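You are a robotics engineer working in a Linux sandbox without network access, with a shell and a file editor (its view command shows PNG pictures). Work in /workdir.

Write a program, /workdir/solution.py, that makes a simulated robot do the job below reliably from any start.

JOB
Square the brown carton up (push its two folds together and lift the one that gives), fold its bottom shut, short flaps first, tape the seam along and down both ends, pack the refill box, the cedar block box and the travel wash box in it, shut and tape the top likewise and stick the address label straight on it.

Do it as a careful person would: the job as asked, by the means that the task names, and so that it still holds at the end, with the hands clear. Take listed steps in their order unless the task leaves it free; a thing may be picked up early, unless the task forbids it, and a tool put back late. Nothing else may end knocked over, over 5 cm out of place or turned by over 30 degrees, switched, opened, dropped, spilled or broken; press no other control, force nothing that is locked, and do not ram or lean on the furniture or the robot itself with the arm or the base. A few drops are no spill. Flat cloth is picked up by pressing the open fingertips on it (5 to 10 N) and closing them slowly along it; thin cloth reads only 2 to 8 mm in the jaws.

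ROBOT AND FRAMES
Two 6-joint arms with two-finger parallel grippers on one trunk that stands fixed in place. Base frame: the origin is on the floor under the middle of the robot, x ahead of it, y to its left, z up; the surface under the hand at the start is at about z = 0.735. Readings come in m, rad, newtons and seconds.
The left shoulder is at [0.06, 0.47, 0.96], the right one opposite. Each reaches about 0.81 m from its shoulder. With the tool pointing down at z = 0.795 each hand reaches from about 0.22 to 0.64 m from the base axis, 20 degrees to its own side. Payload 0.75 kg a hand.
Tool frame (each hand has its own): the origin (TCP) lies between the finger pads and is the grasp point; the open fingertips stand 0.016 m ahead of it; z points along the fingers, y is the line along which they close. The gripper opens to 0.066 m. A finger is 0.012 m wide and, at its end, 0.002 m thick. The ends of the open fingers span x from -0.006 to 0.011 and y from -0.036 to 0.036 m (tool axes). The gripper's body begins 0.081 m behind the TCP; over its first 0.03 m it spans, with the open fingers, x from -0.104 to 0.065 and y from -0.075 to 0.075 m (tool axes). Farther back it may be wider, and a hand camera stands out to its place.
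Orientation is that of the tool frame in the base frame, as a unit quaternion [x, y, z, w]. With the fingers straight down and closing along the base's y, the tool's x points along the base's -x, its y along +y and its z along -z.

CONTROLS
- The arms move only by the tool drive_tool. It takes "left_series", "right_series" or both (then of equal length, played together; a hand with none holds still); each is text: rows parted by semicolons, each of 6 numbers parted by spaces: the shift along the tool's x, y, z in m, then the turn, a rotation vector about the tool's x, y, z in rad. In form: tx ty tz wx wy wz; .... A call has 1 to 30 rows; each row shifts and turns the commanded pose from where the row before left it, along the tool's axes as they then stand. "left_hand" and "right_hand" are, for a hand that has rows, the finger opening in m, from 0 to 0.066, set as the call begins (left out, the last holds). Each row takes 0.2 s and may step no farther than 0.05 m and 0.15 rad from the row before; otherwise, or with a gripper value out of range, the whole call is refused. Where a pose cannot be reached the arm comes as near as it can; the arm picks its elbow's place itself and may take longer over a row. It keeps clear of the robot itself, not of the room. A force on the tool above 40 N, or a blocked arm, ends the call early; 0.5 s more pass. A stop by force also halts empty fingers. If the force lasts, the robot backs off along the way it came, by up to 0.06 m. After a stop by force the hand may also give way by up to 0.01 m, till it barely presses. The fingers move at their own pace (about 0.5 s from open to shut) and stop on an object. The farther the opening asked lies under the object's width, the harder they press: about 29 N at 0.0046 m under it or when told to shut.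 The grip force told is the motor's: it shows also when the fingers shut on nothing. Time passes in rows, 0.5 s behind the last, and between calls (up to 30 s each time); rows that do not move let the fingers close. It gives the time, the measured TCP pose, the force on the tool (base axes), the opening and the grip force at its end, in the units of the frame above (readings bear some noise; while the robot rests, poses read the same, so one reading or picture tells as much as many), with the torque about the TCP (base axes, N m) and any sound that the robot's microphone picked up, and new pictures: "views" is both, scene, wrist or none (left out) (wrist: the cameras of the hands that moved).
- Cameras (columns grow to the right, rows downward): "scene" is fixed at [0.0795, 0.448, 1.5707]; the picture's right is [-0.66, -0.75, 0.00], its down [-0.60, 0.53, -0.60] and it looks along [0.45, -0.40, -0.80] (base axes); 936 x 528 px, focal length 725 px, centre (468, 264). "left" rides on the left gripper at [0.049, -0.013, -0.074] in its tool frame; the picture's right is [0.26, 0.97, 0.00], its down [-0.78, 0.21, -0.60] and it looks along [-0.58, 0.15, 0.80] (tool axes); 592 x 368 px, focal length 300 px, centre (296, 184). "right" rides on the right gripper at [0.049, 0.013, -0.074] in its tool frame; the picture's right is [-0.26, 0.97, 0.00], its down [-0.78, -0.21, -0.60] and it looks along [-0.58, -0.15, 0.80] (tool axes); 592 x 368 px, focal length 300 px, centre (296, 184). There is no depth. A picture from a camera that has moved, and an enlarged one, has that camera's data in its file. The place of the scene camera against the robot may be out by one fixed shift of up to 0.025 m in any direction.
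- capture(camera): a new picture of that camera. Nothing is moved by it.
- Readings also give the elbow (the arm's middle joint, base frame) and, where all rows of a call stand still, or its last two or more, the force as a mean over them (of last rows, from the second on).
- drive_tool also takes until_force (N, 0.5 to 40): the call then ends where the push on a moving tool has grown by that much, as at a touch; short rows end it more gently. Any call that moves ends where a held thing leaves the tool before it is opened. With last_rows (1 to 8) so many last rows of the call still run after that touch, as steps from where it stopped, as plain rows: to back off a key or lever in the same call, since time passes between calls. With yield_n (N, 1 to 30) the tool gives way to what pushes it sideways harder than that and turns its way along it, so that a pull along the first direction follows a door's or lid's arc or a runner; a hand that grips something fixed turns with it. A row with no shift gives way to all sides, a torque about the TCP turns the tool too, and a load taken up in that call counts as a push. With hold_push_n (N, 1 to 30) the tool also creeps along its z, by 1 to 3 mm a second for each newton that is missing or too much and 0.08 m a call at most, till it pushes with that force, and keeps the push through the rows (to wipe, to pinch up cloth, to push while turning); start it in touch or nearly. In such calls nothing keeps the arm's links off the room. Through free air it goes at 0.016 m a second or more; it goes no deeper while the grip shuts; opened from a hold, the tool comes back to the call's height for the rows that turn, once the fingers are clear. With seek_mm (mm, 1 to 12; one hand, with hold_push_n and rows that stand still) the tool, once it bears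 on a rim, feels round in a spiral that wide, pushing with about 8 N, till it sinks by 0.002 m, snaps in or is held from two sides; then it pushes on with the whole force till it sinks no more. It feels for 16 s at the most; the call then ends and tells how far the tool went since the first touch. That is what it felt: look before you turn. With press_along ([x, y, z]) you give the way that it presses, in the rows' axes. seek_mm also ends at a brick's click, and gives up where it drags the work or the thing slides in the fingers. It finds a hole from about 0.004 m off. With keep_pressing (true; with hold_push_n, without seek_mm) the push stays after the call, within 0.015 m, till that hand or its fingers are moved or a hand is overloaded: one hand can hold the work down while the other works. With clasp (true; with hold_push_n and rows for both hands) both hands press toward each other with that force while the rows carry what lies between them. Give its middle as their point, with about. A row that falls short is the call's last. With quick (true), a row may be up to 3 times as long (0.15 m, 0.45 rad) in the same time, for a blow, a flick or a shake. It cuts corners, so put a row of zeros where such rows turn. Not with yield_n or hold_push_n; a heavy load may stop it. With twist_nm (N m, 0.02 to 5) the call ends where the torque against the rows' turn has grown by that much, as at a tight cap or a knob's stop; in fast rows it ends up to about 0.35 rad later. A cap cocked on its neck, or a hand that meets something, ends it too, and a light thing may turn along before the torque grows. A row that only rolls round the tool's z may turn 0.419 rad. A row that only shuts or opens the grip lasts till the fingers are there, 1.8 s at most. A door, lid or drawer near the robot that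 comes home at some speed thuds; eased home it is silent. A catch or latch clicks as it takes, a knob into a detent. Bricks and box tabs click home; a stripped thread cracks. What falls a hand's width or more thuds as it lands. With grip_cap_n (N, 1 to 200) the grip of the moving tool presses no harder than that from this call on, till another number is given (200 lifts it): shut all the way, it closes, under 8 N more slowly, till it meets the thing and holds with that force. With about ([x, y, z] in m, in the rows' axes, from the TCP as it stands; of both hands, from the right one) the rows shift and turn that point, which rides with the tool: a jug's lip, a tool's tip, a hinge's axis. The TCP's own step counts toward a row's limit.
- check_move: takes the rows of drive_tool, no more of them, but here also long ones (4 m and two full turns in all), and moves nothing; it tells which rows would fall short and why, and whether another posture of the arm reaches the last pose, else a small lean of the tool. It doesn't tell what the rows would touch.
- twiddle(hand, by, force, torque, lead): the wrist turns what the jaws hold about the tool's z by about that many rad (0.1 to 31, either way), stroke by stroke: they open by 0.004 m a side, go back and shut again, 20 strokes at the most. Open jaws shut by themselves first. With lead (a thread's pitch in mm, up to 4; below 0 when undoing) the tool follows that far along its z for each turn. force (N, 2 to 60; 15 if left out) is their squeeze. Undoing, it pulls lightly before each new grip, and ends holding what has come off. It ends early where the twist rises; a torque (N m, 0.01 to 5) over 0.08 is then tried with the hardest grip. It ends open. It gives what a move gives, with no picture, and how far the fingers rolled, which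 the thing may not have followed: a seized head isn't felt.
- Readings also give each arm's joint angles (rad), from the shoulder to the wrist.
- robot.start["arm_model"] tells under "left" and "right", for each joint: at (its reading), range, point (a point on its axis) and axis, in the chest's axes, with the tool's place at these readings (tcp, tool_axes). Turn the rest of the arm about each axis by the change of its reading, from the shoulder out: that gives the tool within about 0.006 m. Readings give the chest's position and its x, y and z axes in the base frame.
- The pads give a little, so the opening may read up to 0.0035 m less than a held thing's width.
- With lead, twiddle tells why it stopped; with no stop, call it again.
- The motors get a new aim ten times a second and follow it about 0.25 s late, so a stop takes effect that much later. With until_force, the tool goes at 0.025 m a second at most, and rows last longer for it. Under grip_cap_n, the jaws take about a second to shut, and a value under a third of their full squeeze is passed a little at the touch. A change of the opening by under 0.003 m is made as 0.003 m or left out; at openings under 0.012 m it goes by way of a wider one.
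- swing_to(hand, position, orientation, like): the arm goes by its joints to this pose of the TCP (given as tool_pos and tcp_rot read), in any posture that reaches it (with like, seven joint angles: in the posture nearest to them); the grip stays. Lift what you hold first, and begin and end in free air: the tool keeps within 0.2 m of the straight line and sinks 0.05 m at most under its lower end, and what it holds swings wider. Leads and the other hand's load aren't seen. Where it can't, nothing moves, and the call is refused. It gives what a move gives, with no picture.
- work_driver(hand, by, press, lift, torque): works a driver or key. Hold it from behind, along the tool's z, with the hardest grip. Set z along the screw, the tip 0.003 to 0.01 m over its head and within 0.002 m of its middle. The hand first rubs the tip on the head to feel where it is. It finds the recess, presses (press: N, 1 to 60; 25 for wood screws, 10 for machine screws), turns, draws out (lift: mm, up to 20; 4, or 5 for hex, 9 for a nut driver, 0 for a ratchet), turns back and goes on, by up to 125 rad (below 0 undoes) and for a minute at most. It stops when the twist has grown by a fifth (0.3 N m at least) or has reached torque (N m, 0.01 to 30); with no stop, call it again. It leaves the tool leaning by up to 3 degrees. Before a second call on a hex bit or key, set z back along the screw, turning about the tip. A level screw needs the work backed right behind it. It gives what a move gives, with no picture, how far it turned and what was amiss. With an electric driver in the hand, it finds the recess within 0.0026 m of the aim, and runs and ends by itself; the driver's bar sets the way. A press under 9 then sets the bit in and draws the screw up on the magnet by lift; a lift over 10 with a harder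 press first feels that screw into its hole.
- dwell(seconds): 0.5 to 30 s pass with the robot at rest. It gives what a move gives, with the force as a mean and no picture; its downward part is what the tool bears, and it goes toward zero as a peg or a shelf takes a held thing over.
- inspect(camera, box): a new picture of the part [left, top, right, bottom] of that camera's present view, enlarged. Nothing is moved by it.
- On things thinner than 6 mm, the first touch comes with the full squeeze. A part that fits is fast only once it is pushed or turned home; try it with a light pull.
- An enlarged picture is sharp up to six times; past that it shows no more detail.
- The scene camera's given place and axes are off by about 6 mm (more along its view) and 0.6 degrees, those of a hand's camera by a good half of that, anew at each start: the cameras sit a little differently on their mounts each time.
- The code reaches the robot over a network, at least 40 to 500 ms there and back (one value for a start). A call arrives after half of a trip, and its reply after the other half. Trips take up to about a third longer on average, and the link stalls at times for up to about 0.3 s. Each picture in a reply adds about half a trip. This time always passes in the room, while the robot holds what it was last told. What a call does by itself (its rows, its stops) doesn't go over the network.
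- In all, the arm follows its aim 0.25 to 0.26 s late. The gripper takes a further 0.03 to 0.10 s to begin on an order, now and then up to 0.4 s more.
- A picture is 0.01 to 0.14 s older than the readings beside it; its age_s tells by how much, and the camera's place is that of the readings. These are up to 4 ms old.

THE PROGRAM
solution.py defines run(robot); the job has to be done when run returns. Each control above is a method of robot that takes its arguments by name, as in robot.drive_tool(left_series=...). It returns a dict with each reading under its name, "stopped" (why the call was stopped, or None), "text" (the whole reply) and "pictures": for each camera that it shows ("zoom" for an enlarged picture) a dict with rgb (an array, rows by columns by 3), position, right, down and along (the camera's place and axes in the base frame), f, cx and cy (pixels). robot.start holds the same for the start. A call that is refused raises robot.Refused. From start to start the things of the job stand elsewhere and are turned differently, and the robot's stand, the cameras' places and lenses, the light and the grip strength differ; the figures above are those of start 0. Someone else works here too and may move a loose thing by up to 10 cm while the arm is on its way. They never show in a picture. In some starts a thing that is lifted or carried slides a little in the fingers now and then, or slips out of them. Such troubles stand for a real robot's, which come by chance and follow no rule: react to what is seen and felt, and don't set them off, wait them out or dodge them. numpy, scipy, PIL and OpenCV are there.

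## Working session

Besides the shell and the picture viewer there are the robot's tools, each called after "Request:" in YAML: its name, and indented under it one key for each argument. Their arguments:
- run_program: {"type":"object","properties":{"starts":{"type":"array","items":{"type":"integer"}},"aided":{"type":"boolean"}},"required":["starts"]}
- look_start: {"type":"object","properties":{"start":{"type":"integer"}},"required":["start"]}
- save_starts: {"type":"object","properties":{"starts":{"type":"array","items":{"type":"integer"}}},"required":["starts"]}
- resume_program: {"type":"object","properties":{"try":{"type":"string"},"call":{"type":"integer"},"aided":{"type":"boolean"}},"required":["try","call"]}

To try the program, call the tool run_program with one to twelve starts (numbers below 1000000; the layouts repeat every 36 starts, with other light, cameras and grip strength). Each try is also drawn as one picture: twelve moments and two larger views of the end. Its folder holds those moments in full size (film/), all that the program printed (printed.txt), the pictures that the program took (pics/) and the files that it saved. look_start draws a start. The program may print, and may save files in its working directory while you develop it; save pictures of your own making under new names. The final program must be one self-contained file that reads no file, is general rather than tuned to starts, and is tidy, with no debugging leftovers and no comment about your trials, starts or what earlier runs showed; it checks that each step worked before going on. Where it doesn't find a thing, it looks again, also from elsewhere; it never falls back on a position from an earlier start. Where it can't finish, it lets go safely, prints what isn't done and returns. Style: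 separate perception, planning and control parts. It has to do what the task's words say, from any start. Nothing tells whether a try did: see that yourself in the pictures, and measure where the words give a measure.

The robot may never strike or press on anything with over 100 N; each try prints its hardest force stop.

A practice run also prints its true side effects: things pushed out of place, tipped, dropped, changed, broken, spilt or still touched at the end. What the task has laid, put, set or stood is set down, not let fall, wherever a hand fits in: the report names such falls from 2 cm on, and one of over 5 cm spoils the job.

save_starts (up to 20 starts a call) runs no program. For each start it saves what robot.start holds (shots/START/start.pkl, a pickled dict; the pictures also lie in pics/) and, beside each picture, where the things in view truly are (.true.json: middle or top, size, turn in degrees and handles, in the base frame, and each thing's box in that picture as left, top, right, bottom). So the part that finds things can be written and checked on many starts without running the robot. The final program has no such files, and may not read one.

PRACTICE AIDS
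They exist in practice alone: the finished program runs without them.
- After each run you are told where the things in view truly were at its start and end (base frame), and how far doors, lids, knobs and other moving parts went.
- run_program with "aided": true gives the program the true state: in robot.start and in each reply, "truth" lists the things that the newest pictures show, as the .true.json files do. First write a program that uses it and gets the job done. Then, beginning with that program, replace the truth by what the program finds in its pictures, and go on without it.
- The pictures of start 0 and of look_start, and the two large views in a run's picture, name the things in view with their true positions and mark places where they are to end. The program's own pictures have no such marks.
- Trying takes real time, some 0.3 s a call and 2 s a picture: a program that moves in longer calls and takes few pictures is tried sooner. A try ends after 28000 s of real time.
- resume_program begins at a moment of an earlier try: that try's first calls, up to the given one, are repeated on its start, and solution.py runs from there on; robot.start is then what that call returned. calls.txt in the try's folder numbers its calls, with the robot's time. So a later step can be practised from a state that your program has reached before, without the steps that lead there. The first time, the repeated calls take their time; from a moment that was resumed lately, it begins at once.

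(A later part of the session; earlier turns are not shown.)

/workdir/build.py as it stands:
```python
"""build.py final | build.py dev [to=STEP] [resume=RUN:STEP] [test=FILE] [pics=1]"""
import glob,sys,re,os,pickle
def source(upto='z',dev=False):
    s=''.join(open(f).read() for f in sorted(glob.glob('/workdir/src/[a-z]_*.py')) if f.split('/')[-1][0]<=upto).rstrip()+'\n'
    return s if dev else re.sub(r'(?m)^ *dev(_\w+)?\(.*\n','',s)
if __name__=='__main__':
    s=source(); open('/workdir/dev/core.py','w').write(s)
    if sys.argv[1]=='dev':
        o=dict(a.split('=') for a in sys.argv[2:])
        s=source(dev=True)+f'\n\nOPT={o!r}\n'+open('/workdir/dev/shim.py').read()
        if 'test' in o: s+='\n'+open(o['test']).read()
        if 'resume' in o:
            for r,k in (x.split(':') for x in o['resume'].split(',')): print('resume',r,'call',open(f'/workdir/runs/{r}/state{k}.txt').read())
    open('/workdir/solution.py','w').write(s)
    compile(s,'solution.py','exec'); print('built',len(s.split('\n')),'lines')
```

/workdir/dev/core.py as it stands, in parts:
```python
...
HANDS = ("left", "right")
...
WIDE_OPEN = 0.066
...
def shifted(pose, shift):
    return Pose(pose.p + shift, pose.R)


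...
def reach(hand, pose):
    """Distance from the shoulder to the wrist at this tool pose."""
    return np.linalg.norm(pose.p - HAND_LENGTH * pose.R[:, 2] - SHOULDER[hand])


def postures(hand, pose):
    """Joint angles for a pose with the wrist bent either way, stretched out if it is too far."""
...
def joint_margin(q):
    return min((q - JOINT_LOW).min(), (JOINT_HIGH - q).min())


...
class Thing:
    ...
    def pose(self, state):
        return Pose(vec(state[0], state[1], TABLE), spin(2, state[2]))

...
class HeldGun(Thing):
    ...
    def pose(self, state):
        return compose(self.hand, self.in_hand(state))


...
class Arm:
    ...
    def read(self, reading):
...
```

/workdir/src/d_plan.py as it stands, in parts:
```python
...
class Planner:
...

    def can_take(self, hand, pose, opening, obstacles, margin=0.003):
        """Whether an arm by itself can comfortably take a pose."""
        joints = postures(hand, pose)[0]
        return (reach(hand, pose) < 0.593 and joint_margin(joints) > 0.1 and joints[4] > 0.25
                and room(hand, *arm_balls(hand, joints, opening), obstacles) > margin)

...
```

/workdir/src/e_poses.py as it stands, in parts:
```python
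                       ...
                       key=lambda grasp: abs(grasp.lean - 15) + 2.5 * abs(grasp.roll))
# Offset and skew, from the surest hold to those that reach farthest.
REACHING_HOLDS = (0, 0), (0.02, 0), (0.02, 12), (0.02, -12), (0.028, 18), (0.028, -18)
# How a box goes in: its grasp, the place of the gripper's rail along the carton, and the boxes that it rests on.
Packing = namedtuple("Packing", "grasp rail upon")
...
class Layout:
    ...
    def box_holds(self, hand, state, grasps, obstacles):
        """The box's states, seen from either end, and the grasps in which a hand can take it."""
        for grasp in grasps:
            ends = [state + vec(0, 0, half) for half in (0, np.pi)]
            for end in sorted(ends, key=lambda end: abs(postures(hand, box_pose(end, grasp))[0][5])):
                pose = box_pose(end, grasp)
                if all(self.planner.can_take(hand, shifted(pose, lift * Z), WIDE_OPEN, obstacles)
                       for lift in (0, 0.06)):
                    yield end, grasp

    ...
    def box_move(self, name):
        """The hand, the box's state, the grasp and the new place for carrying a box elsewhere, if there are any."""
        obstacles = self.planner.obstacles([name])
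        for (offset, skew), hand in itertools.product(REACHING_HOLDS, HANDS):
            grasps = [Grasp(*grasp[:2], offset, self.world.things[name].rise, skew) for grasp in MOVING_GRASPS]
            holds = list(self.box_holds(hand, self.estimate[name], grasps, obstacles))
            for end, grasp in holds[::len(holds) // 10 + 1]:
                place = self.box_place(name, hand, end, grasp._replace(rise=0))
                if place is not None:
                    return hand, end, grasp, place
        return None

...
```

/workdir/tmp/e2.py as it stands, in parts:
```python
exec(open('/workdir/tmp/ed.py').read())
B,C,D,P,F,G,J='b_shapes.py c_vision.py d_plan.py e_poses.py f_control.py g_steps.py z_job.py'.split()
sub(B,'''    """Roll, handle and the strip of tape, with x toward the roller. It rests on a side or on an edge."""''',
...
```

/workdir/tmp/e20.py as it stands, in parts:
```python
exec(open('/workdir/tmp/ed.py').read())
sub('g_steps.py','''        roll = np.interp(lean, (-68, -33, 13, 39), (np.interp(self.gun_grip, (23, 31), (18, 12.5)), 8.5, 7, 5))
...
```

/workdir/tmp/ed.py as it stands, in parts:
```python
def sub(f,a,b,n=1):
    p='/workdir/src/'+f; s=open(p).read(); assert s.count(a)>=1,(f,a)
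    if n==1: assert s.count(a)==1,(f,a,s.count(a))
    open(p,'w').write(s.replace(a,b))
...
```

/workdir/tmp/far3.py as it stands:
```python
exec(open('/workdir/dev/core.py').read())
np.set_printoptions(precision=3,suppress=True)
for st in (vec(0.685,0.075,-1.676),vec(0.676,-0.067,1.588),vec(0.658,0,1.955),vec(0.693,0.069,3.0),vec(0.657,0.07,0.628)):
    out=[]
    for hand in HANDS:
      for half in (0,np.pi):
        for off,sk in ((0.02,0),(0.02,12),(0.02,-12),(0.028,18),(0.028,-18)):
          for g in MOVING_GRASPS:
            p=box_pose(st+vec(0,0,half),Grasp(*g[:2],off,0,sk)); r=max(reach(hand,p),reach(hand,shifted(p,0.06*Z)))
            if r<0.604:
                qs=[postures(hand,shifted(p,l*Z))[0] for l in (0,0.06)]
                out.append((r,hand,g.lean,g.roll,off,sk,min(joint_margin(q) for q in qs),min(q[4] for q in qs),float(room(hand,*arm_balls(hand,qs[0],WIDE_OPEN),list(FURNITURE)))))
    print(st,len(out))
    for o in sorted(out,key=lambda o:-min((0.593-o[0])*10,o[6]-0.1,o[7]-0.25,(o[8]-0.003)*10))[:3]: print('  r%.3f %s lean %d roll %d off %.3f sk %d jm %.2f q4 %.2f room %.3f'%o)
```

```bash
cd /workdir && cat src/f_control.py
```

```text
# ----------------------------------------------------------------------------
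# Control: soft arms that follow paths and press with a wanted force
# ----------------------------------------------------------------------------
JOINT_STIFFNESS = vec(78, 400, 160, 80, 110, 20)
JOINT_LAG = vec(4.5, 12.5, 8, 2.8, 2.2, 4.5) * 1e-3
Payload = namedtuple("Payload", "weight centre contact")
NO_PAYLOAD = Payload(0, ZERO, ZERO)
GUN_PAYLOAD = Payload(5, GUN_IN_HAND.p + 0.01 * GUN_IN_HAND.R[:, 0], ROLLER_IN_HAND)
HANGING_PAYLOAD = Payload(5, ZERO, ZERO)


def between(first, second, share):
    return Pose(first.p + share * (second.p - first.p),
                first.R @ turn(share * turn_between(first.R, second.R)))


def step_count(first, second, shift, angle):
    return max(1, int(np.ceil(max(np.linalg.norm(second.p - first.p) / shift,
                                  np.linalg.norm(turn_between(first.R, second.R)) / angle) - 1e-6)))


def series_through(poses):
    """The robot's rows that lead from each pose to the next."""
    return "; ".join(" ".join(f"{value:.6f}" for value in np.r_[(new.p - old.p) @ old.R, turn_between(old.R, new.R)])
                     for old, new in zip(poses, poses[1:]))


class Arm:
    """What one arm was told and what it reads. Poses and `joints` are true ones, not the motors'."""

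    def __init__(self, hand, world, reading):
        self.hand, self.world = hand, world
        self.read(reading)
        self.goal, self.trim = self.motors, np.zeros(6)
        self.carry(None)
        self.stopped()

    def carry(self, name, balls=(), payload=NO_PAYLOAD):
        """Takes up what the hand holds, and the balls that cover it."""
        self.cargo, self.held, self.payload = name, balls, payload
        self.width, self.origin = self.opening, self.aim
        self.world.known.discard(name)

    def read(self, reading):
        hand = self.hand
        pose = Pose(vec(*reading[hand + "_tool_pos"]),
                    Rotation.from_quat(reading[hand + "_tcp_rot"]).as_matrix())
        self.motors = nearest_posture(hand, pose, np.delete(reading[hand + "_joint angles"], 2))
        self.opening = reading[hand + "_grip_width"]
        self.squeeze = reading[hand + "_grasp_force"]
        self.felt = vec(*reading[hand + "_wrist_force"])

    @property
    def joints(self):
        return self.world.true_joints(self.hand, self.motors)

    @property
    def aimed_joints(self):
        return self.world.true_joints(self.hand, self.goal)

    @property
    def pose(self):
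        return tool_pose(self.hand, self.joints)

    @property
    def aim(self):
        return tool_pose(self.hand, self.aimed_joints)

    @property
    def tips(self):
        return self.pose.p + FINGERTIP * self.pose.R[:, 2]

    @property
    def push(self):
        """The force with which the hand, or what it holds, presses; reckoned from how far the joints give."""
        lever = self.aim.R @ self.payload.contact
        slopes = jacobian(self.hand, self.goal)
        give = (slopes[:3] + np.cross(slopes[3:].T, lever).T).T / (JOINT_STIFFNESS * JOINT_LAG)[:, None]
        return self.force + np.linalg.lstsq(give, (self.goal - self.motors) / JOINT_LAG, rcond=None)[0]

    def motors_for(self, joints):
        return 2 * joints - self.world.true_joints(self.hand, joints)

    def command_for(self, goal, way, force):
        """The pose to command so that the arm, with its sag and friction, gets to the goal and presses."""
        rotation = tool_pose(self.hand, goal).R
        weight, centre, contact = self.payload
        load = np.r_[force + weight * Z,
                     np.cross(rotation @ contact, force) + np.cross(rotation @ centre, weight * Z)]
        stretch = UPPER_ARM * np.sin(goal[1] + UPPER_ARM_BEND) + FOREARM * np.sin(goal[1] + goal[2])
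        sag = vec(0, 0.015 + 0.052 * (stretch - 0.45), 0.008, 0, 0.004, 0)
        joints = goal + JOINT_LAG * way - sag + self.trim + jacobian(self.hand, goal).T @ load / JOINT_STIFFNESS
        return tool_pose(self.hand, np.clip(joints, JOINT_LOW + vec(0.01, 0.01, 0.19, 0.01, 0.01, 0.01),
                                            JOINT_HIGH - 0.01))

    def plan(self, goals, force):
        """Goal, way of the joints and command for each row, while the force goes to the given one."""
        rows, last, way = [], self.goal, self.way
        for count, goal in enumerate(goals, 1):
            way = np.clip(way + np.clip((goal - last) / 0.002, -1, 1), -1, 1)
            pressing = self.force + (force - self.force) * count / len(goals)
            rows.append((goal, way, self.command_for(goal, way, pressing)))
            last = goal
        return rows

    def stopped(self, on_line=None):
        """Takes up that the robot has set the command back to about where the tool is."""
        self.goal, self.way, self.force, self.in_step = self.motors, np.zeros(6), NO_FORCE, False
        measured = tool_pose(self.hand, self.motors)
        if on_line is None:
            self.command = between(measured, self.command_for(self.motors, self.way, NO_FORCE), 0.5)
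        else:
            first, second = on_line
            line = second.p - first.p
            self.command = Pose(first.p + line * ((measured.p - first.p) @ line) / (line @ line + 1e-10), second.R)


class Control:
    def __init__(self, robot, world):
        self.robot, self.world = robot, world
        self.arms = {hand: Arm(hand, world, robot.start) for hand in HANDS}
        self.planner = Planner(world, self.arms)
        self.sounds = []

    def call(self, tool, **arguments):
        try:
            reply = getattr(self.robot, tool)(**arguments)
        except self.robot.Refused as refusal:
            raise Failed(f"the robot refused a call: {refusal}") from refusal
        if "left_tool_pos" in reply:
            for arm in self.arms.values():
                arm.read(reply)
        for line in re.findall(r"heard: (.*)", reply["text"]):
            self.sounds += line.split(", ")
        return reply

    def view(self, picture, camera):
        return self.world.view(picture, camera, {hand: arm.motors for hand, arm in self.arms.items()},
                               {hand: arm.opening for hand, arm in self.arms.items()})

    def picture(self, camera):
        return self.call("capture", camera=camera)["pictures"][camera]

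    def capture(self, camera):
        return self.view(self.picture(camera), camera)

    def get_in_step(self, hand):
        """Gives the arm an absolute command, so that the rows after it start from a known pose."""
        arm = self.arms[hand]
        command = arm.command_for(arm.goal, arm.way, NO_FORCE)
        with contextlib.suppress(Failed):
            self.call("swing_to", hand=hand, position=command.p.tolist(),
                      orientation=Rotation.from_matrix(command.R).as_quat().tolist(),
                      like=np.insert(arm.goal, 2, 0).tolist())
            arm.command, arm.in_step = command, True

    def shortfall(self, hand, pose):
        """How far short of a pose the robot would stop a tool that goes straight there; nothing is moved."""
        arm = self.arms[hand]
        goal = arm.motors_for(nearest_posture(hand, pose, arm.aimed_joints))
        series = series_through([arm.command, arm.command_for(goal, np.sign(goal - arm.goal), NO_FORCE)])
        short = re.search(r"short by ([\d.]+) m", self.call("check_move", **{hand + "_series": series})["text"])
        return float(short.group(1)) if short else 0.0

    def play(self, goals, grip=None, force=None, **options):
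        """Runs the arms through equally many sets of motor angles. Tells whether they got to the end."""
        arms = [self.arms[hand] for hand in goals]
        grip, force = grip or {}, force or {}
        plans = [arm.plan(goals[arm.hand], force.get(arm.hand, arm.force)) for arm in arms]
        rows = [[(arm.goal, arm.way, arm.command) for arm in arms]]
        for row in zip(*plans):
            last = rows[-1]
            count = max(step_count(old[2], new[2], 0.048, 0.145) for old, new in zip(last, row))
            rows += [[(new[0], new[1], between(old[2], new[2], part / count)) for old, new in zip(last, row)]
                     for part in range(1, count + 1)]
        for arm in arms:
            arm.force = force.get(arm.hand, arm.force)
        for start in range(0, len(rows) - 1, 30):
            chunk = rows[start:start + 31]
            for index, arm in enumerate(arms):
                options[arm.hand + "_series"] = series_through([row[index][2] for row in chunk])
                if arm.hand in grip:
                    options[arm.hand + "_hand"] = grip[arm.hand]
                arm.goal, arm.way, arm.command = chunk[-1][index]
            reply = self.call("drive_tool", views="none", **options)
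            dev_motion(arms, reply)
            halt = reply["stopped"] or ""
            short = [arm for arm in arms if f"{arm.hand} hand out of reach" in reply["text"]]
            for index, arm in enumerate(arms):
                if "row's line" in halt:
                    row = int(re.search(r"row (\d+)", halt).group(1))
                    arm.stopped((chunk[row - 1][index][2], chunk[row][index][2]))
                elif halt or arm in short:
                    arm.stopped()
            for arm in arms:
                self.check_hold(arm, "left the tool" in halt)
            if halt or short:
                return False
        return True

    def check_hold(self, arm, in_doubt):
        """Fails if the fingers have shut on nothing where they held a thing."""
        cargo = arm.cargo
        if not cargo or arm.width < 0.001:
            return
        if in_doubt:
            still = "; ".join(["0 0 0 0 0 0"] * 4)
            self.call("drive_tool", views="none", **{arm.hand + "_series": still, arm.hand + "_hand": 0})
        if arm.opening < max(arm.width - 0.012, 0.4 * arm.width):
            self.world.lose(cargo, arm.tips)
            arm.carry(None)
            raise Failed(f"the {cargo} slipped out of the hand")

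    def move_both(self, paths, speed=0.03, turning=0.12, hold=0, **options):
        """Moves the tools along straight lines through their poses; speeds are in m and rad per row."""
        paths = {hand: [self.arms[hand].aim] + ([path] if isinstance(path, Pose) else list(path))
                 for hand, path in paths.items()}
        joints = {hand: [self.arms[hand].aimed_joints] for hand in paths}
        for leg in range(len(next(iter(paths.values()))) - 1):
            count = max(step_count(*path[leg:leg + 2], speed, turning) for path in paths.values())
            for hand, path in paths.items():
                for part in range(1, count + 1):
                    pose = between(*path[leg:leg + 2], part / count)
                    joints[hand].append(nearest_posture(hand, pose, joints[hand][-1]))
        goals = {hand: [self.arms[hand].motors_for(q) for q in series[1:] + series[-1:] * hold]
                 for hand, series in joints.items()}
        arrived = self.play(goals, **options)
        for hand, path in paths.items():
            if not arrived and np.linalg.norm(self.arms[hand].pose.p - path[-1].p) > 0.03:
                raise Failed(f"the {hand} hand was stopped on its way")
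        return arrived

    def move(self, hand, path, grip=None, force=None, **options):
        return self.move_both({hand: path}, grip=None if grip is None else {hand: grip},
                              force=None if force is None else {hand: force}, **options)

    def shift(self, hand, shift, **options):
        return self.move(hand, shifted(self.arms[hand].aim, shift), **options)

    def stay(self, hands, rows, **options):
        """Keeps the aim while the grip or the force changes."""
        return self.play({hand: [self.arms[hand].goal] * rows for hand in hands}, **options)

    def grip(self, hand, opening, rows=4, most=200):
        """Opens or shuts the fingers, which press with `most` newtons at the most from then on."""
        self.stay([hand], rows, grip={hand: opening}, grip_cap_n=most)

    def settle(self, *hands, tolerance=0.0015):
        """Trims the command until the tools, in free air, are where they are aimed."""
        for _ in range(2):
            arms = [arm for arm in map(self.arms.get, hands) if np.linalg.norm(arm.pose.p - arm.aim.p) > tolerance]
            for arm in arms:
                error = arm.goal - arm.motors
                error[np.abs(error) < 0.002] = 0
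                arm.trim = arm.trim + np.clip(error * np.where(error * arm.way > 0, 0.9, 0.6), -0.03, 0.03)
                arm.way = np.where(error, np.sign(error), arm.way)
            if arms:
                self.stay([arm.hand for arm in arms], 1)

    def touch_down(self, hands, most=0.03):
        """Goes on lowering tools in short steps until each stays behind and presses, and then aims at that height."""
        def resistance(hand):
            arm = self.arms[hand]
            return vec(arm.pose.p[2] - arm.aim.p[2], arm.felt[2])

        least = {hand: resistance(hand) for hand in hands}
        for _ in range(int(most / 0.002)):
            dev("  lag", [resistance(hand).tolist() for hand in hands])
            least = {hand: np.minimum(least[hand], resistance(hand)) for hand in hands}
            free = [hand for hand in hands if np.any(resistance(hand) - least[hand] < (0.0035, 4))]
            if not free:
                self.move_both({hand: shifted(self.arms[hand].aim, resistance(hand)[0] * Z) for hand in hands})
                return
            self.move_both({hand: shifted(self.arms[hand].aim, -0.002 * Z) for hand in free})
        raise Failed("the hand found nothing to touch")

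    def lower_onto(self, hand, pose):
        """Lowers a tool to a pose in short steps, but only until what it holds comes to rest on something."""
        arm = self.arms[hand]
        start, least = arm.aim, np.inf
        for share in np.linspace(0, 1, step_count(start, pose, 0.003, 0.05) + 1)[1:]:
            self.move(hand, between(start, pose, share))
            lag = arm.pose.p[2] - arm.aim.p[2]
            least = min(least, lag)
            if lag > least + 0.003:
                self.shift(hand, lag * Z)
                return

    def travel(self, hand, target, grip=None, ignore=(), flipped=False):
        """Goes round everything to a pose or to true joint angles."""
        arm = self.arms[hand]
        end = postures(hand, target)[flipped] if isinstance(target, Pose) else target
        if joint_margin(end) < 0:
            raise Failed(f"the {hand} arm cannot take the pose it needs")
        for _ in range(3):
            if not arm.in_step:
                self.get_in_step(hand)
            arm.opening = max(arm.opening, grip or 0)
            stops = [arm.aimed_joints] + self.planner.route(hand, arm.aimed_joints, end, ignore)
            line = np.vstack([joint_line(a, b, 0.01)[1:] for a, b in zip(stops, stops[1:])])
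            poses, picked = tool_pose(hand, np.vstack([stops[0], line])), [0]
            for index in range(1, len(line)):
                last = picked[-1]
                if (np.linalg.norm(poses.p[index] - poses.p[last]) > 0.033
                        or np.vdot(poses.R[index], poses.R[last]) < 1 + 2 * np.cos(0.115)
                        or np.abs(line[index] - line[last]).max() > 0.13):
                    picked.append(index)
            goals = [arm.motors_for(line[index - 1]) for index in picked[1:] + [len(line)]]
            arm.trim = np.zeros(6)
            arrived = self.play({hand: goals}, None if grip is None else {hand: grip}, {hand: NO_FORCE})
            if arrived and np.abs(arm.motors - arm.goal).max() < 0.3:
                if step_count(arm.pose, arm.aim, 0.012, 0.018) > 1:
                    self.get_in_step(hand)
                return
            arm.stopped()
        raise Failed(f"the {hand} arm did not get where it was sent")


class Eyes:
    """Takes pictures, from other places if need be, and brings the estimate up to date."""

    def __init__(self, control):
        self.control, self.world, self.planner = control, control.world, control.planner
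        self.random = np.random.default_rng(3)

    def examine(self, view, names, **options):
        found = {name for name in names if self.world.see(view, name, **options)}
        dev_seen(self.world, view, names, found)
        return found

    def zoom(self, points):
        """An enlarged scene picture that shows the points."""
        view = self.control.view(self.control.robot.start["pictures"]["scene"], "scene")
        pixels = view.project(self.world.camera_pose(view), points)[0]
        size = vec(*view.size[::-1])
        half = size * np.clip(((np.ptp(pixels, axis=0) + 40) / size).max(), 0.2, 0.99) / 2
        middle = np.clip((pixels.min(0) + pixels.max(0)) / 2, half, size - half - 1)
        box = [int(value) for value in np.r_[middle - half, middle + half]]
        return self.control.view(self.control.call("inspect", camera="scene", box=box)["pictures"]["zoom"], "scene")

    def glance(self, hand, name):
        """Looks at a thing from where the hand is, and trusts this picture over the earlier ones."""
        self.world.estimate.loosen(name, np.r_[0.002, 0.002, 0.01, np.zeros(len(self.world.estimate[name]) - 3)])
        return bool(self.examine(self.control.capture(hand), [name]))

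    def look(self, hand, points, roam=0.0, distance=0.3, side=ZERO):
        """A picture of a place from near the present posture or, with `roam`, from a varied one."""
        arm = self.control.arms[hand]
        near, narrow = arm.joints, arm.opening < 0.05 and not arm.cargo
        if roam or side.any() or near[4] < 0:
            tips = flat(0.6 * points.mean(0) + 0.4 * SHOULDER[hand]) + 1.02 * Z
            near = postures(hand, Pose(tips, DOWN))[0]
            near = near + roam * self.random.uniform(-1, 1, 6) * vec(0.3, 0.3, 0.4, 1.2, 0.6, 2)
        near = np.clip(near, JOINT_LOW + 0.3, JOINT_HIGH - 0.3)
        near[4] = max(near[4], 0.3)
        loose = 1 + roam + 3 * side.any()
        self.control.travel(hand, self.planner.viewpoint(hand, points, near, distance, loose, side))
        self.control.stay([hand], 1 + 2 * narrow, grip={hand: WIDE_OPEN} if narrow else None)
        return self.control.capture(hand)

    def locate(self, name, hand):
        """Finds a thing again with a hand's camera; it need not be where it was."""
        for attempt in range(6):
            corners = self.world.corners(name)
            points = corners[::len(corners) // 24 + 1]
            if attempt:
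                self.examine(self.control.capture("scene"), [name])
                self.world.estimate.loosen(name, self.world.estimate.spread(name) + 0.003 * attempt)
            if self.examine(self.look(hand, points, min(attempt / 2, 1), 0.3 + 0.03 * attempt), [name]):
                return
        raise Failed(f"the {name} is not to be found")

    def hand_for(self, point):
        """The hand that is to look at a place; the other one gets out of its way."""
        hand = "left" if point[1] > -0.03 else "right"
        self.control.travel(OTHER[hand], PARKED[OTHER[hand]])
        return hand

    def look_down_on(self, name):
        """Looks anew at a box from nearly above, where its shaded sides do not mislead."""
        corners = self.world.corners(name)
        hand = self.hand_for(corners.mean(0))
        view = self.look(hand, corners, 0.3, 0.24, swing(Z, heading(self.random.uniform(0, 2 * np.pi)), 12))
        self.world.estimate.loosen(name, [0.012, 0.012, 0.1])
        if not self.examine(view, [name]):
            self.locate(name, hand)

    def search(self, name):
        """Looks for a thing that has fallen, and from three more sides at how it lies; tells whether it was found."""
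        for attempt in range(10):
            spot = self.world.fallen[name] + 0.04 * min(attempt, 5) * heading(2.4 * attempt)
            spot[0] = np.clip(spot[0], 0.3, 0.65)
            if attempt == 1:
                for hand in HANDS:
                    self.control.travel(hand, PARKED[hand])
                views = [self.control.capture("scene")]
            else:
                views = [self.look(self.hand_for(spot), TABLE_PATCH + spot, 1, 0.38)]
            guesses = self.world.guesses(views[0], name)
            dev_guess(self.world, views[0], guesses)
            if not guesses:
                continue
            corners = guesses[0].thing.corners(guesses[0].estimate[name])
            hand = self.hand_for(corners.mean(0))
            for slew in (0, 1.3, -1.3):
                side = swing(Z, heading(bearing(SHOULDER[hand] - corners.mean(0)) + slew), 30)
                views.append(self.look(hand, corners[::len(corners) // 24 + 1], distance=0.32, side=side))
            best = self.world.best_guess(views, name)
            dev_guess(self.world, views[-1], [best] * int(best.share > 0))
            if best.share > 0.45:
                self.world.accept(best)
                return True
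        return False
```

```bash
cd /workdir && cat tmp/ed.py && cat tmp/far2.py && grep -n "box_move\|box_holds" -r src && sed -n '/def move_box/,/^    def /p' src/g_steps.py
```

```text
def sub(f,a,b,n=1):
    p='/workdir/src/'+f; s=open(p).read(); assert s.count(a)>=1,(f,a)
    if n==1: assert s.count(a)==1,(f,a,s.count(a))
    open(p,'w').write(s.replace(a,b))
def swap(f,start,end,new):
    """replaces from the text `start` up to (not including) the text `end`"""
    p='/workdir/src/'+f; s=open(p).read(); assert s.count(start)==1,(f,start,s.count(start)); i=s.index(start)
    j=len(s) if end is None else s.index(end,i+len(start))
    open(p,'w').write(s[:i]+new+s[j:])
src=open('/workdir/tmp/far1.py').read(); exec(src[:src.index('for tag,a in')])
L=Layout.__new__(Layout); L.planner=Planner.__new__(Planner)
cnt=Counter()
for s,n,st in far:
    k=next((h for h in REACHING_HOLDS for hand in HANDS if any(L.box_holds(hand,st,[Grasp(*g[:2],h[0],0,h[1]) for g in MOVING_GRASPS],list(FURNITURE)))),None)
    cnt[k]+=1
    if k is None or k[1]: print(s,n,st.round(3),k)
print(cnt)
src/e_poses.py:328:    def box_holds(self, hand, state, grasps, obstacles):
src/e_poses.py:345:        return next(self.box_holds("left", self.estimate[name], grasps, self.packing_obstacles(name)), None)
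src/e_poses.py:347:    def box_move(self, name):
src/e_poses.py:352:            holds = list(self.box_holds(hand, self.estimate[name], grasps, obstacles))
src/e_poses.py:377:                    and all(any(self.box_holds("left", place + spare * outward, next_grasps, next_obstacles))
src/g_steps.py:154:        move = self.layout.box_move(name)
    def move_box(self, name):
        """Carries a box to a free place; it may also find it elsewhere than it was thought to be."""
        move = self.layout.box_move(name)
        if move is None:
            self.eyes.look_down_on(name)
            self.clear_hands()
            return
        hand, end, grasp, place = move
        if not self.take_box(name, hand, end, grasp):
            return
        self.estimate.set(name, place, [0.005, 0.005, 0.06])
        self.set_down(hand, box_pose(place, grasp._replace(rise=0)))
        if hand == "right":
            self.park(hand)

    def set_down(self, hand, pose):
```

```bash
cd /workdir && sed -n 1,420p src/g_steps.py
```

```text
# ----------------------------------------------------------------------------
# The job
# ----------------------------------------------------------------------------
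SURVEY_SPOTS = {"right": [(0.42, -0.4), (0.56, -0.3), (0.42, -0.08), (0.5, -0.25), (0.55, -0.05)],
                "left": [(0.42, 0.3), (0.55, 0.15), (0.4, 0.05), (0.55, 0.33), (0.55, 0.0)]}
# Heights over the table at which the left and the right fingertip are tried on the folds.
FOLD_HEIGHTS = [(0.0022, 0.0087), (0.0022, 0.0072), (0.0037, 0.0087), (0.0022, 0.0102), (0.001, 0.0072),
                (0.0037, 0.0072), (0.001, 0.0087), (0.0037, 0.0102)]
GENTLE_GRIP = 14
# The gripper's rail on its way into the open carton: how far it is behind the middle, and how high.
WAY_OVER_RIM = (0.18, 0.43), (0.035, 0.43), (0, 0.385), (0, 0.24)
# How strokes with the gun are tried: how far behind the seam the roller is aimed, as the pressed gun gives toward the
# front, and the push on a wall that will do once the tape runs.
Stroke = namedtuple("Stroke", "across push")
STROKES = (Stroke(0.006, 3.4), Stroke(0.012, 4.2), Stroke(0.001, 4.2))
# How far the gun is tipped aside at these leans, in a weak and in a strong grip.
GUN_LEANS, GUN_ROLLS = (-68, -33, 13, 39), {23: (18, 13.5, 11.5, 7), 31: (12.5, 8.5, 7, 5)}


class Workbench:
    """What all steps share: the robot, the estimate of the things, and the plainest moves."""

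    def __init__(self, robot):
        self.world = World()
        self.estimate = self.world.estimate
        self.control = Control(robot, self.world)
        self.arms, self.planner = self.control.arms, self.control.planner
        self.eyes = Eyes(self.control)
        self.layout = Layout(self.world, self.planner)
        self.gun_home, self.gun_hung_from = None, None
        self.gun_in_hand, self.gun_grip = GUN_IN_HAND, 0.0
        self.clasp = MIDDLE_CLASPS[0]
        self.packed, self.packed_anyhow, self.taken_back = set(), False, set()
        self.label_hold, self.label_laid = None, False
        self.strokes, self.joined, self.stroke = Counter(), set(), STROKES[0]

    def site(self, name="carton"):
        return Site(self.estimate[name], self.world.carton.stance)

    def park(self, hand):
        self.control.travel(hand, PARKED[hand])

    def clear_hands(self):
        for hand in HANDS:
            self.park(hand)

    def approach(self, hand, name, pose_for, **options):
        """Brings a hand to a pose that goes by a thing, and looks from there whether the thing is still in place."""
        doubted = False
        for _ in range(5):
            wanted = pose_for()
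            self.control.travel(hand, wanted, **options)
            self.control.stay([hand], 1)
            if not (self.eyes.glance(hand, name) or doubted):
                self.eyes.locate(name, hand)
                doubted = np.linalg.norm(pose_for().p - wanted.p) < 0.015
            elif step_count(wanted, pose_for(), 0.02, 0.15) == 1:
                self.control.move(hand, pose_for())
                self.control.settle(hand)
                return
        raise Failed(f"the {name} does not stay in one place")

    def flap_angle(self, side):
        """How far the front (-1) or the back (1) long flap is folded in."""
        return max(np.degrees(self.estimate["carton"][5 + side]), 0)

    def expect_flaps(self, long, short, spread=0.08):
        """Takes up how the upper flaps now stand, and that the work may have nudged the carton."""
        flaps = np.radians([long[0], short, long[1], short])
        shear_spread = max(self.estimate.spread("carton")[3], 0.04)
        self.estimate.set("carton", np.r_[self.estimate["carton"][:4], flaps],
                          np.r_[0.006, 0.006, 0.03, shear_spread, np.where(flaps > 0.1, spread, 0.02)])

    def expect_carton(self, stance, place, shear, flaps, spread):
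        self.world.carton.stance = stance
        self.estimate.set("carton", np.r_[place, np.radians(np.r_[shear, flaps])],
                          np.r_[spread, spread, 5 * spread, 0.07, np.full(4, 0.01)])
        self.world.known.add("carton")


class Survey(Workbench):
    def survey_views(self, distance):
        self.park("left")
        for hand, spots in SURVEY_SPOTS.items():
            for spot in spots:
                yield self.eyes.look(hand, TABLE_PATCH + vec(*spot, TABLE), 1, distance)
            self.park(hand)
        yield self.control.capture("scene")

    def survey(self):
        """Finds all things, and learns the errors of the arms and the cameras from the clearest sightings first."""
        pictures = self.control.robot.start["pictures"]
        if not self.world.known:
            for hand in HANDS:
                self.world.find_fingers(self.control.view(pictures[hand], hand), self.arms[hand].opening)
            self.eyes.examine(self.control.view(pictures["scene"], "scene"), REGIONS, least=GOOD)
        for distance in (0.33, 0.37, 0.41):
            sightings = [(view, self.eyes.examine(view, REGIONS, least=GOOD, may_have_moved=view.camera in HANDS))
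                         for view in self.survey_views(distance)]
            for view, found in sightings:
                found |= self.world.known & {"leaflet"}
                self.world.forget_play(view)
                self.eyes.examine(view, [name for name in REGIONS if name not in found],
                                  may_have_moved=view.camera in HANDS)
            if set(self.world.sought) <= {"leaflet"}:
                self.gun_home = self.estimate["gun"]
                return
        raise Failed("not found: " + ", ".join(sorted(self.world.sought)))


class Handling(Workbench):
    """Taking up and setting down the boxes and the gun."""

    def holds(self, hand, width):
        return abs(self.arms[hand].opening - width + 0.001) < 0.005

    def take_box(self, name, hand, end, grasp):
        """Takes a box and lifts it a little; tells whether it is in the hand."""
        arm, control, size = self.arms[hand], self.control, BOX_SIZES[name]

        def state():
            return np.r_[self.estimate[name][:2], end[2] + wrap(self.estimate[name][2] - end[2], np.pi)]

        control.travel(hand, shifted(box_pose(end, grasp), 0.06 * Z), grip=WIDE_OPEN)
        control.stay([hand], 1)
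        if not self.eyes.glance(hand, name):
            self.eyes.locate(name, hand)
            control.travel(hand, shifted(box_pose(end, grasp), 0.06 * Z))
        if np.linalg.norm(vec(1, 1, 0.1) * (state() - end)) > 0.015:
            return False
        pose = box_pose(state(), grasp)
        control.move(hand, shifted(pose, 0.04 * Z))
        control.settle(hand)
        if control.move(hand, pose, speed=0.015):
            control.settle(hand)
            control.grip(hand, 0, 8, GENTLE_GRIP)
        dev("box", name, grasp, arm.opening, arm.squeeze, arm.pose.p - pose.p)
        if not any(self.holds(hand, width) for width in size[1:]):
            control.grip(hand, WIDE_OPEN)
            control.move(hand, shifted(pose, 0.07 * Z))
            self.estimate.loosen(name, [0.015, 0.015, 0.3])
            self.eyes.locate(name, hand)
            return False
        box = self.world.things[name]
        middle, forward = vec(*state()[:2], TABLE + box.height), heading(state()[2])
        self.world.things[name] = box.resting(int(np.argmin(np.abs(size[1:] - 0.001 - arm.opening))))
        arm.carry(name, [np.r_[(middle + side * (size[0] / 2 - 0.025) * forward - pose.p) @ pose.R, 0.033]
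                         for side in (-1, 0, 1)])
        control.move(hand, shifted(pose, 0.06 * Z), speed=0.015)
        return True

    def move_box(self, name):
        """Carries a box to a free place; it may also find it elsewhere than it was thought to be."""
        move = self.layout.box_move(name)
        if move is None:
            self.eyes.look_down_on(name)
            self.clear_hands()
            return
        hand, end, grasp, place = move
        if not self.take_box(name, hand, end, grasp):
            return
        self.estimate.set(name, place, [0.005, 0.005, 0.06])
        self.set_down(hand, box_pose(place, grasp._replace(rise=0)))
        if hand == "right":
            self.park(hand)

    def set_down(self, hand, pose):
        """Lets go of what the hand holds at a pose, and looks where it then lies."""
        control, name = self.control, self.arms[hand].cargo
        control.travel(hand, shifted(pose, 0.06 * Z))
        control.settle(hand)
        control.move(hand, shifted(pose, -0.001 * Z), speed=0.012)
        self.arms[hand].carry(None)
        self.world.known.add(name)
        control.grip(hand, WIDE_OPEN, 3)
        control.move(hand, shifted(backed_off(pose, 0.05), 0.01 * Z), hold=1)
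        if not self.eyes.glance(hand, name):
            self.eyes.locate(name, hand)

    def gun_is_at(self, state, tolerance):
        error = self.estimate["gun"] - state
        return np.hypot(np.hypot(*error[:2]), 0.1 * wrap(error[2])) < tolerance

    def take_gun(self):
        """Takes the gun by its handle and lifts it a little. Where someone has moved it to is its new home."""
        arm, control = self.arms["right"], self.control
        for attempt in range(4):
            expected = self.estimate["gun"]
            self.approach("right", "gun", lambda: shifted(gun_grasp(self.world.place("gun")), 0.06 * Z), grip=0.055)
            if not attempt and not self.gun_is_at(expected, 0.03):
                self.gun_home = self.estimate["gun"]
            pose = gun_grasp(self.world.place("gun"))
            if control.move("right", pose, speed=0.02):
                control.settle("right")
                control.grip("right", 0, 5)
            dev("gun", arm.opening, arm.pose.p - pose.p)
            if self.holds("right", GUN_HANDLE):
                arm.carry("gun", GUN_BALLS, GUN_PAYLOAD)
                self.gun_hung_from = None
                control.move("right", shifted(pose, 0.05 * Z), speed=0.02)
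                return
            control.grip("right", 0.055)
            control.move("right", shifted(pose, 0.06 * Z))
            self.estimate.loosen("gun", [0.01, 0.01, 0.1])
        raise Failed("the tape gun could not be taken")

    def lay_gun(self, state):
        """Lowers the gun from over its place and lets go of it."""
        arm, control = self.arms["right"], self.control
        pose = gun_grasp(self.world.things["gun"].pose(state))
        control.move("right", shifted(pose, 0.05 * Z), speed=0.02)
        control.settle("right")
        arm.payload = GUN_PAYLOAD._replace(weight=2)
        control.move("right", pose, speed=0.008)
        arm.carry(None)
        control.grip("right", 0.055)
        self.estimate.set("gun", state, [0.008, 0.008, 0.06])
        self.world.known.add("gun")
        control.move("right", shifted(pose, 0.06 * Z), hold=1)
        self.eyes.locate("gun", "right")

    def put_gun_back(self):
        place = self.layout.gun_place(self.gun_home)
        self.control.travel("right", shifted(gun_grasp(self.world.things["gun"].pose(place)), 0.22 * Z - 0.03 * Y))
        self.lay_gun(place)

    def make_room(self):
        """Clears the places where the carton is going to be worked on."""
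        place = self.layout.gun_place(self.gun_home)
        if np.linalg.norm(place - self.gun_home) > 1e-3 and not self.gun_is_at(place, 0.008):
            self.take_gun()
            self.lay_gun(self.layout.gun_place(self.gun_home))
            self.park("right")
        for _ in range(10):
            names = [name for name in BOX_SIZES if self.layout.in_the_way(name) or not self.layout.packing_hold(name)]
            if not names:
                return
            self.move_box(min(names, key=lambda name: np.linalg.norm(self.world.place(name).p - SHOULDER["left"])))
        raise Failed(f"the {names[0]} could not be moved to a better place")


class Erecting(Workbench):
    """From the flat carton to one that stands bottom up."""

    def draw_carton_near(self):
        """Slides the flat carton under two fingertips to where both hands can work on its folds."""
        control = self.control
        for _ in range(4):
            if np.linalg.norm(vec(1, 1, 0.2) * (self.layout.flat_place() - self.estimate["flat carton"])) < 0.016:
                return
            for hand in HANDS:
                self.approach(hand, "flat carton", lambda: self.site("flat carton").drag_finger(hand, 0.07), grip=0)
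            here, there = self.site("flat carton"), Site(self.layout.flat_place())
            control.move_both({hand: here.drag_finger(hand, 0.018) for hand in HANDS}, speed=0.02)
            control.touch_down(HANDS)
            height = {hand: self.arms[hand].tips[2] - TABLE for hand in HANDS}
            control.stay(HANDS, 2, force={hand: -6 * Z for hand in HANDS})
            control.move_both({hand: [here.drag_finger(hand, height[hand], here.toward(there, share))
                                      for share in (0.25, 0.5, 0.75, 1, 1.1)] for hand in HANDS}, speed=0.01)
            dev("drag", there.state - here.state, height, [arm.pose.p - arm.aim.p for arm in self.arms.values()])
            control.stay(HANDS, 1, force={hand: NO_FORCE for hand in HANDS})
            control.move_both({hand: here.drag_finger(hand, 0.09, there) for hand in HANDS}, hold=1)
            self.estimate.set("flat carton", there.state, [0.02, 0.02, 0.1])
            if not all([self.eyes.glance(hand, "flat carton") for hand in HANDS]):
                self.eyes.locate("flat carton", "left")
        raise Failed("the flat carton could not be drawn within reach")

    def square_up(self):
        control, outside = self.control, {"left": LEFT_FOLD - 0.018, "right": RIGHT_FOLD + 0.016}
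        for heights in FOLD_HEIGHTS:
            self.draw_carton_near()
            for hand, opening in (("left", 0), ("right", WIDE_OPEN)):
                self.approach(hand, "flat carton", grip=opening,
                              pose_for=lambda: self.site("flat carton").fold_finger(hand, outside[hand], 0.06))
            site = self.site("flat carton")
            control.move_both({hand: site.fold_finger(hand, outside[hand], 0.009) for hand in HANDS}, speed=0.02)
            control.touch_down(HANDS)
            table = {hand: self.on_fold(site, hand)[2] for hand in HANDS}
            dev("table", table)
            if (self.open_folds(site, {hand: table[hand] + height for hand, height in zip(HANDS, heights)})
                    and self.work_folds(site, table)):
                break
            control.stay(HANDS, 3, force={hand: NO_FORCE for hand in HANDS})
            control.move_both({hand: [site.fold_finger(hand, outside[hand] + 0.01 * MIRROR[hand], height)
                                      for height in (self.on_fold(site, hand)[2], 0.1)] for hand in HANDS}, speed=0.01)
            self.estimate.loosen("flat carton", [0.02, 0.02, 0.08])
        else:
            raise Failed("the carton's folds did not give")
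        self.world.known.discard("flat carton")
        self.expect_carton("lying", np.r_[site.at(0.145, 0, 0)[:2], site.state[2]], 85, [0] * 4, 0.015)
        self.park("right")
        self.eyes.locate("carton", "left")
        if abs(np.degrees(self.estimate["carton"][3]) - 87) > 14:
            raise Failed("the carton did not stay square")

    def on_fold(self, site, hand):
        """Where the fingertip that works on a fold is, in the carton's axes."""
        arm = self.arms[hand]
        outer = arm.pose.R[:, 1] * np.sign(arm.pose.R[:, 1] @ site.along)
        return site.local(arm.tips + WIDE_OPEN / 2 * outer * (hand == "right"))

    def open_folds(self, site, height):
        """Pushes the folds together and lifts the right one; tells whether it gave."""
        control = self.control

        def push(force, way):
            return {"left": force * unit(way), "right": -force * unit(way)}

        def gap():
            return np.linalg.norm(self.on_fold(site, "right") - self.on_fold(site, "left"))

        control.move_both({"left": site.fold_finger("left", LEFT_FOLD - 0.014, height["left"]),
                           "right": site.fold_finger("right", RIGHT_FOLD + 0.012, height["right"])}, speed=0.005)
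        control.settle(*HANDS, tolerance=0.0007)
        control.move_both({"left": site.fold_finger("left", LEFT_FOLD - 0.002, height["left"]),
                           "right": site.fold_finger("right", RIGHT_FOLD, height["right"])}, speed=0.005)
        control.stay(HANDS, 4, force=push(10, site.along))
        shut = gap()
        dev("pressed", shut, [self.on_fold(site, hand) - height[hand] * Z for hand in HANDS])
        if shut < RIGHT_FOLD - LEFT_FOLD - 0.015:
            return False
        control.move("right", site.fold_finger("right", RIGHT_FOLD - 0.003, height["right"] + 0.04), speed=0.005)
        for force in (14, 18, 22, 25):
            control.stay(HANDS, 7, force=push(force, site.along + 0.11 * Z))
            dev("push", force, shut - gap(), [self.on_fold(site, hand) - height[hand] * Z for hand in HANDS])
            if shut - gap() > 0.0022:
                return shut - gap() < 0.04
        return False

    def work_folds(self, site, table):
        """Opens the tube and folds it well past square, so that it springs back to square; tells whether it did."""
        control, left, side = self.control, self.arms["left"], 2 * HALF_WIDTH

        def right(angle, corner=RIGHT_FOLD, above=0.003):
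            edge = side * swing(X, Z, angle)
            return site.fold_finger("right", corner + edge[0], table["right"] + above + edge[2])

        for angles, force, down in (((20, 25, 30), 11, 0), (range(35, 61, 5), 9, 0), (range(65, 86, 5), 6, 0),
                                    ((90, 96), 5, 7)):
            corners = [RIGHT_FOLD - side * max(np.cos(np.radians(angle)), 0) for angle in angles]
            way = unit(2 * HALF_LENGTH * site.along + side * swing(site.along, Z, angles[-1]))
            paths = {"left": [site.fold_finger("left", corner - 0.222, table["left"] + 0.0025, max(25, angle - 48))
                              for angle, corner in zip(angles, corners)],
                     "right": [right(angle, corner) for angle, corner in zip(angles, corners)]}
            control.move_both(paths, speed=0.012, force={"left": force * way, "right": -force * way - down * Z})
            dev("open", angles[-1], [arm.pose.p - arm.aim.p for arm in self.arms.values()], truth=True)
            if (left.pose.p - left.aim.p) @ site.along > 0.011:
                return False
        way_out = (-0.01, 0.02, 48), (-0.09, 0.1, 40), (-0.14, 0.2, 25)
        control.move("left", [site.fold_finger("left", *stop) for stop in way_out], force=NO_FORCE)
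        for angles, back, down in ((range(100, 121, 5), 3, 8), ((125, 130, 135, 140, 142), 1, 5)):
            control.move("right", [right(angle) for angle in angles], speed=0.01, force=-back * site.along - down * Z)
        dev("over", self.arms["right"].pose.p - self.arms["right"].aim.p, truth=True)
        control.move("right", [right(angle, above=0.008) for angle in range(142, 84, -5)], speed=0.01, force=NO_FORCE)
        control.shift("right", 0.08 * Z + 0.04 * site.along)
        return True

    def flap_hinge(self):
        """The middle of the hinge of the upper long bottom flap of the lying carton."""
        corner = 2 * HALF_WIDTH * swing(X, Z, np.degrees(self.estimate["carton"][3]))
        return self.site().at(corner[0], -LONG_HINGE, corner[2] + 1.5 * CARD)

    def stand_up(self):
        """Takes the lying carton by a bottom flap and stands it bottom up on the work spot."""
        control, arm = self.control, self.arms["left"]
        if self.world.carton.stance != "lying":
            self.eyes.locate("carton", "left")
            return
        for _ in range(4):
            self.approach("left", "carton", grip=WIDE_OPEN,
                          pose_for=lambda: backed_off(self.site().flap_pinch(self.flap_hinge() + 0.04 * Z, 15), 0.07))
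            here, hinge = self.site(), self.flap_hinge()
            around_flap = here.flap_pinch(hinge - 0.01 * Z, 15)
            control.move("left", [backed_off(around_flap, 0.055), around_flap], speed=0.02)
            control.move("left", here.flap_pinch(hinge, 15), grip=0, hold=5)
            dev("pinch", arm.opening, arm.squeeze, truth=True)
            if 0.001 < arm.opening < 0.007:
                break
            control.grip("left", WIDE_OPEN)
            control.move("left", backed_off(arm.aim, 0.06))
            self.estimate.loosen("carton", [0.01, 0.01, 0.05, 0.05, 0, 0, 0, 0])
        else:
            raise Failed("the carton's flap could not be taken")
        there, shear = Site(WORK_SPOT["bottom up"], "bottom up"), np.degrees(self.estimate["carton"][3])
        standing = there.at(HALF_WIDTH * np.cos(np.radians(shear)), HALF_WIDTH + CARD / 2, there.long_hinge)
        stops = (0, 0.265, 42), (0.5, 0.28, 60), (1, 0.28, 80), (1, 0.27, 97), (1, 0.226, 97)
        path = [here.toward(there, share).flap_pinch(vec(*(hinge + share * (standing - hinge))[:2], TABLE + up), pitch)
                for share, up, pitch in stops]
        arm.carry("carton", [np.r_[(here.at(along, across, HALF_WIDTH) - arm.pose.p) @ arm.pose.R, 0.11]
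                             for along in (-0.04, 0.04) for across in (-0.05, 0.06)])
        control.move("left", path, speed=0.015, turning=0.08)
        control.move("left", there.flap_pinch(standing, 90), speed=0.005)
        dev("stood", arm.opening, arm.pose.p - arm.aim.p)
        arm.carry(None)
        self.expect_carton("bottom up", there.state, shear, [0] * 4, 0.012)
        control.grip("left", 0.04)
        control.move("left", backed_off(arm.aim, 0.08))
        self.eyes.locate("carton", "left")


class Turning(Workbench):
    """Moving the standing carton between the shut fingers of both hands."""

    def move_clasp(self, here, there, stops, force, **options):
        """Each stop is the share of the way from here to there, the height, the turn and the fingers' gap."""
        paths = {hand: [here.toward(there, share).clasp(hand, self.clasp, *stop) for share, *stop in stops]
                 for hand in HANDS}
        inward = here.toward(there, stops[-1][0]).across
        self.control.move_both(paths, force={hand: force * MIRROR[hand] * inward for hand in HANDS}, **options)

    def clasp_carton(self, height, holds):
        """Takes the carton with the first of the holds that keeps the right wrist clear of the robot's platform."""
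        def waiting(hand, above, gap):
            return self.site().clasp(hand, holds[0], self.site().top + above, 0, gap)

        self.approach("left", "carton", lambda: waiting("left", 0.06, 0.05), grip=0)
        self.approach("right", "carton", lambda: waiting("right", 0.11, 0.03), grip=0, flipped=True)
        here = self.site()
        short = {hold: self.control.shortfall("right", here.clasp("right", hold, height, 0, 0.024)) for hold in holds}
        self.clasp = next(hold for hold in holds if short[hold] < min(short.values()) + 0.008)
```

```bash
cd /workdir && cat > tmp/e21.py <<'EOF'
exec(open('/workdir/tmp/ed.py').read())
sub('d_plan.py','''    def can_take(self, hand, pose, opening, obstacles, margin=0.003):
        """Whether an arm by itself can comfortably take a pose."""
        joints = postures(hand, pose)[0]
        return (reach(hand, pose) < 0.593 and joint_margin(joints) > 0.1 and joints[4] > 0.25
''','''    def can_take(self, hand, pose, opening, obstacles, margin=0.003, spare=0.1):
        """Whether an arm by itself can take a pose, with some turn of each joint to spare."""
        joints = postures(hand, pose)[0]
        return (reach(hand, pose) < 0.593 and joint_margin(joints) > spare and joints[4] > 0.15 + spare
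''')
sub('e_poses.py','''# Offset and skew, from the surest hold to those that reach farthest.
REACHING_HOLDS = (0, 0), (0.02, 0), (0.02, 12), (0.02, -12), (0.028, 18), (0.028, -18)
''','''# Offset, skew and the joints' spare turn, from the surest hold to those that reach farthest.
REACHING_HOLDS = ((0, 0, 0.1), (0.02, 0, 0.1), (0.02, 0, 0.03), (0.02, 12, 0.03), (0.02, -12, 0.03),
                  (0.028, 16, 0.01), (0.028, -16, 0.01))
''')
sub('e_poses.py','''    def box_holds(self, hand, state, grasps, obstacles):''','''    def box_holds(self, hand, state, grasps, obstacles, spare=0.1):''')
sub('e_poses.py','''                if all(self.planner.can_take(hand, shifted(pose, lift * Z), WIDE_OPEN, obstacles)
                       for lift in (0, 0.06)):
                    yield end, grasp''','''                if all(self.planner.can_take(hand, shifted(pose, lift * Z), WIDE_OPEN, obstacles, spare=spare)
                       for lift in (0, 0.06)):
                    yield end, grasp''')
sub('e_poses.py','''        for (offset, skew), hand in itertools.product(REACHING_HOLDS, HANDS):''','''        for (offset, skew, spare), hand in itertools.product(REACHING_HOLDS, HANDS):''')
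sub('e_poses.py','''self.estimate[name], grasps, obstacles))
            for end, grasp in holds''','''self.estimate[name], grasps, obstacles, spare))
            for end, grasp in holds''')
EOF
python3 tmp/e21.py && python3 build.py dev resume=120_start602:T120 to=1 && sed -i 's/for g in MOVING_GRASPS\],list(FURNITURE))/for g in MOVING_GRASPS],list(FURNITURE),h[2])/' tmp/far2.py && time python3 tmp/far2.py
```

```text
resume 120_start602 call 120
built 3289 lines
104
407 51
2 cedar block box [0.657 0.07  0.628] (0.028, -16, 0.01)
2 cedar block box [0.694 0.131 0.628] (0.02, -12, 0.03)
4 travel wash box [ 0.676 -0.067  1.588] (0.02, -12, 0.03)
4 travel wash box [ 0.685 -0.068  1.588] (0.028, -16, 0.01)
12 travel wash box [ 0.652 -0.035 -1.204] None
16 travel wash box [0.658 0.    1.955] (0.028, 16, 0.01)
19 travel wash box [ 0.644  0.016 -1.501] (0.02, 12, 0.03)
19 travel wash box [ 0.675  0.055 -1.501] (0.02, 12, 0.03)
24 cedar block box [0.714 0.264 0.995] (0.02, -12, 0.03)
26 travel wash box [ 0.678  0.105 -1.676] (0.02, 12, 0.03)
35 travel wash box [0.694 0.093 1.641] (0.02, 12, 0.03)
602 travel wash box [ 0.685  0.075 -1.676] None
Counter({(0, 0, 0.1): 28, (0.02, 0, 0.1): 7, (0.02, 0, 0.03): 5, (0.02, 12, 0.03): 4, (0.02, -12, 0.03): 3, (0.028, -16, 0.01): 2, None: 2, (0.028, 16, 0.01): 1})
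real	0m9.178s
user	0m9.176s
sys	0m0.056s
```

```bash
cd /workdir && python3 tmp/far3.py; grep -n "travel wash" runs/120_start602/printed.txt | tail -8
```

```text
[ 0.685  0.075 -1.676] 17
  r0.577 left lean 50 roll -20 off 0.028 sk 18 jm 0.02 q4 0.47 room 0.005
  r0.573 left lean 55 roll -20 off 0.028 sk 18 jm 0.02 q4 0.47 room 0.005
  r0.583 left lean 45 roll -20 off 0.028 sk 18 jm 0.01 q4 0.51 room 0.005
[ 0.676 -0.067  1.588] 33
  r0.564 right lean 50 roll 20 off 0.028 sk -18 jm 0.08 q4 0.34 room 0.005
  r0.559 right lean 55 roll 20 off 0.028 sk -18 jm 0.08 q4 0.34 room 0.005
  r0.570 right lean 45 roll 20 off 0.028 sk -18 jm 0.08 q4 0.38 room 0.005
[0.658 0.    1.955] 74
  r0.566 left lean 55 roll -20 off 0.028 sk 18 jm 0.04 q4 0.22 room 0.005
  r0.574 left lean 50 roll -10 off 0.028 sk 18 jm 0.04 q4 0.23 room 0.007
  r0.573 left lean 50 roll -15 off 0.028 sk 18 jm 0.04 q4 0.24 room 0.006
[0.693 0.069 3.   ] 124
  r0.565 left lean 50 roll 0 off 0.028 sk -18 jm 0.08 q4 0.24 room 0.009
  r0.565 left lean 50 roll 15 off 0.028 sk -18 jm 0.08 q4 0.28 room 0.006
  r0.560 left lean 55 roll -5 off 0.028 sk -18 jm 0.08 q4 0.26 room 0.006
[0.657 0.07  0.628] 28
  r0.574 left lean 45 roll 20 off 0.028 sk -18 jm 0.06 q4 0.57 room 0.005
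  r0.570 left lean 50 roll 20 off 0.028 sk -18 jm 0.06 q4 0.56 room 0.005
  r0.579 left lean 40 roll 20 off 0.028 sk -18 jm 0.05 q4 0.60 room 0.004
4:TROUBLE step 1 call 180 the travel wash box could not be moved to a better place
5:Setback: the travel wash box could not be moved to a better place.
6:TROUBLE step 1 call 244 the travel wash box could not be moved to a better place
7:Setback: the travel wash box could not be moved to a better place.
8:TROUBLE step 1 call 308 the travel wash box could not be moved to a better place
9:Setback: the travel wash box could not be moved to a better place.
10:TROUBLE step 1 call 372 the travel wash box could not be moved to a better place
11:FAILED 1 make room for the carton the travel wash box could not be moved to a better place
```

```bash
cd /workdir && sed -i 's/(0.028, 16, 0.01), (0.028, -16, 0.01)/(0.028, 18, 0.01), (0.028, -18, 0.01)/' src/e_poses.py && python3 build.py dev resume=120_start602:T120 to=1 && grep -n "BOX_SIZES =" -A2 src/b_shapes.py
```

```text
resume 120_start602 call 120
built 3289 lines
7:BOX_SIZES = {"refill box": vec(0.105, 0.046, 0.040),
8-             "travel wash box": vec(0.090, 0.044, 0.035),
9-             "cedar block box": vec(0.080, 0.050, 0.030)}
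```

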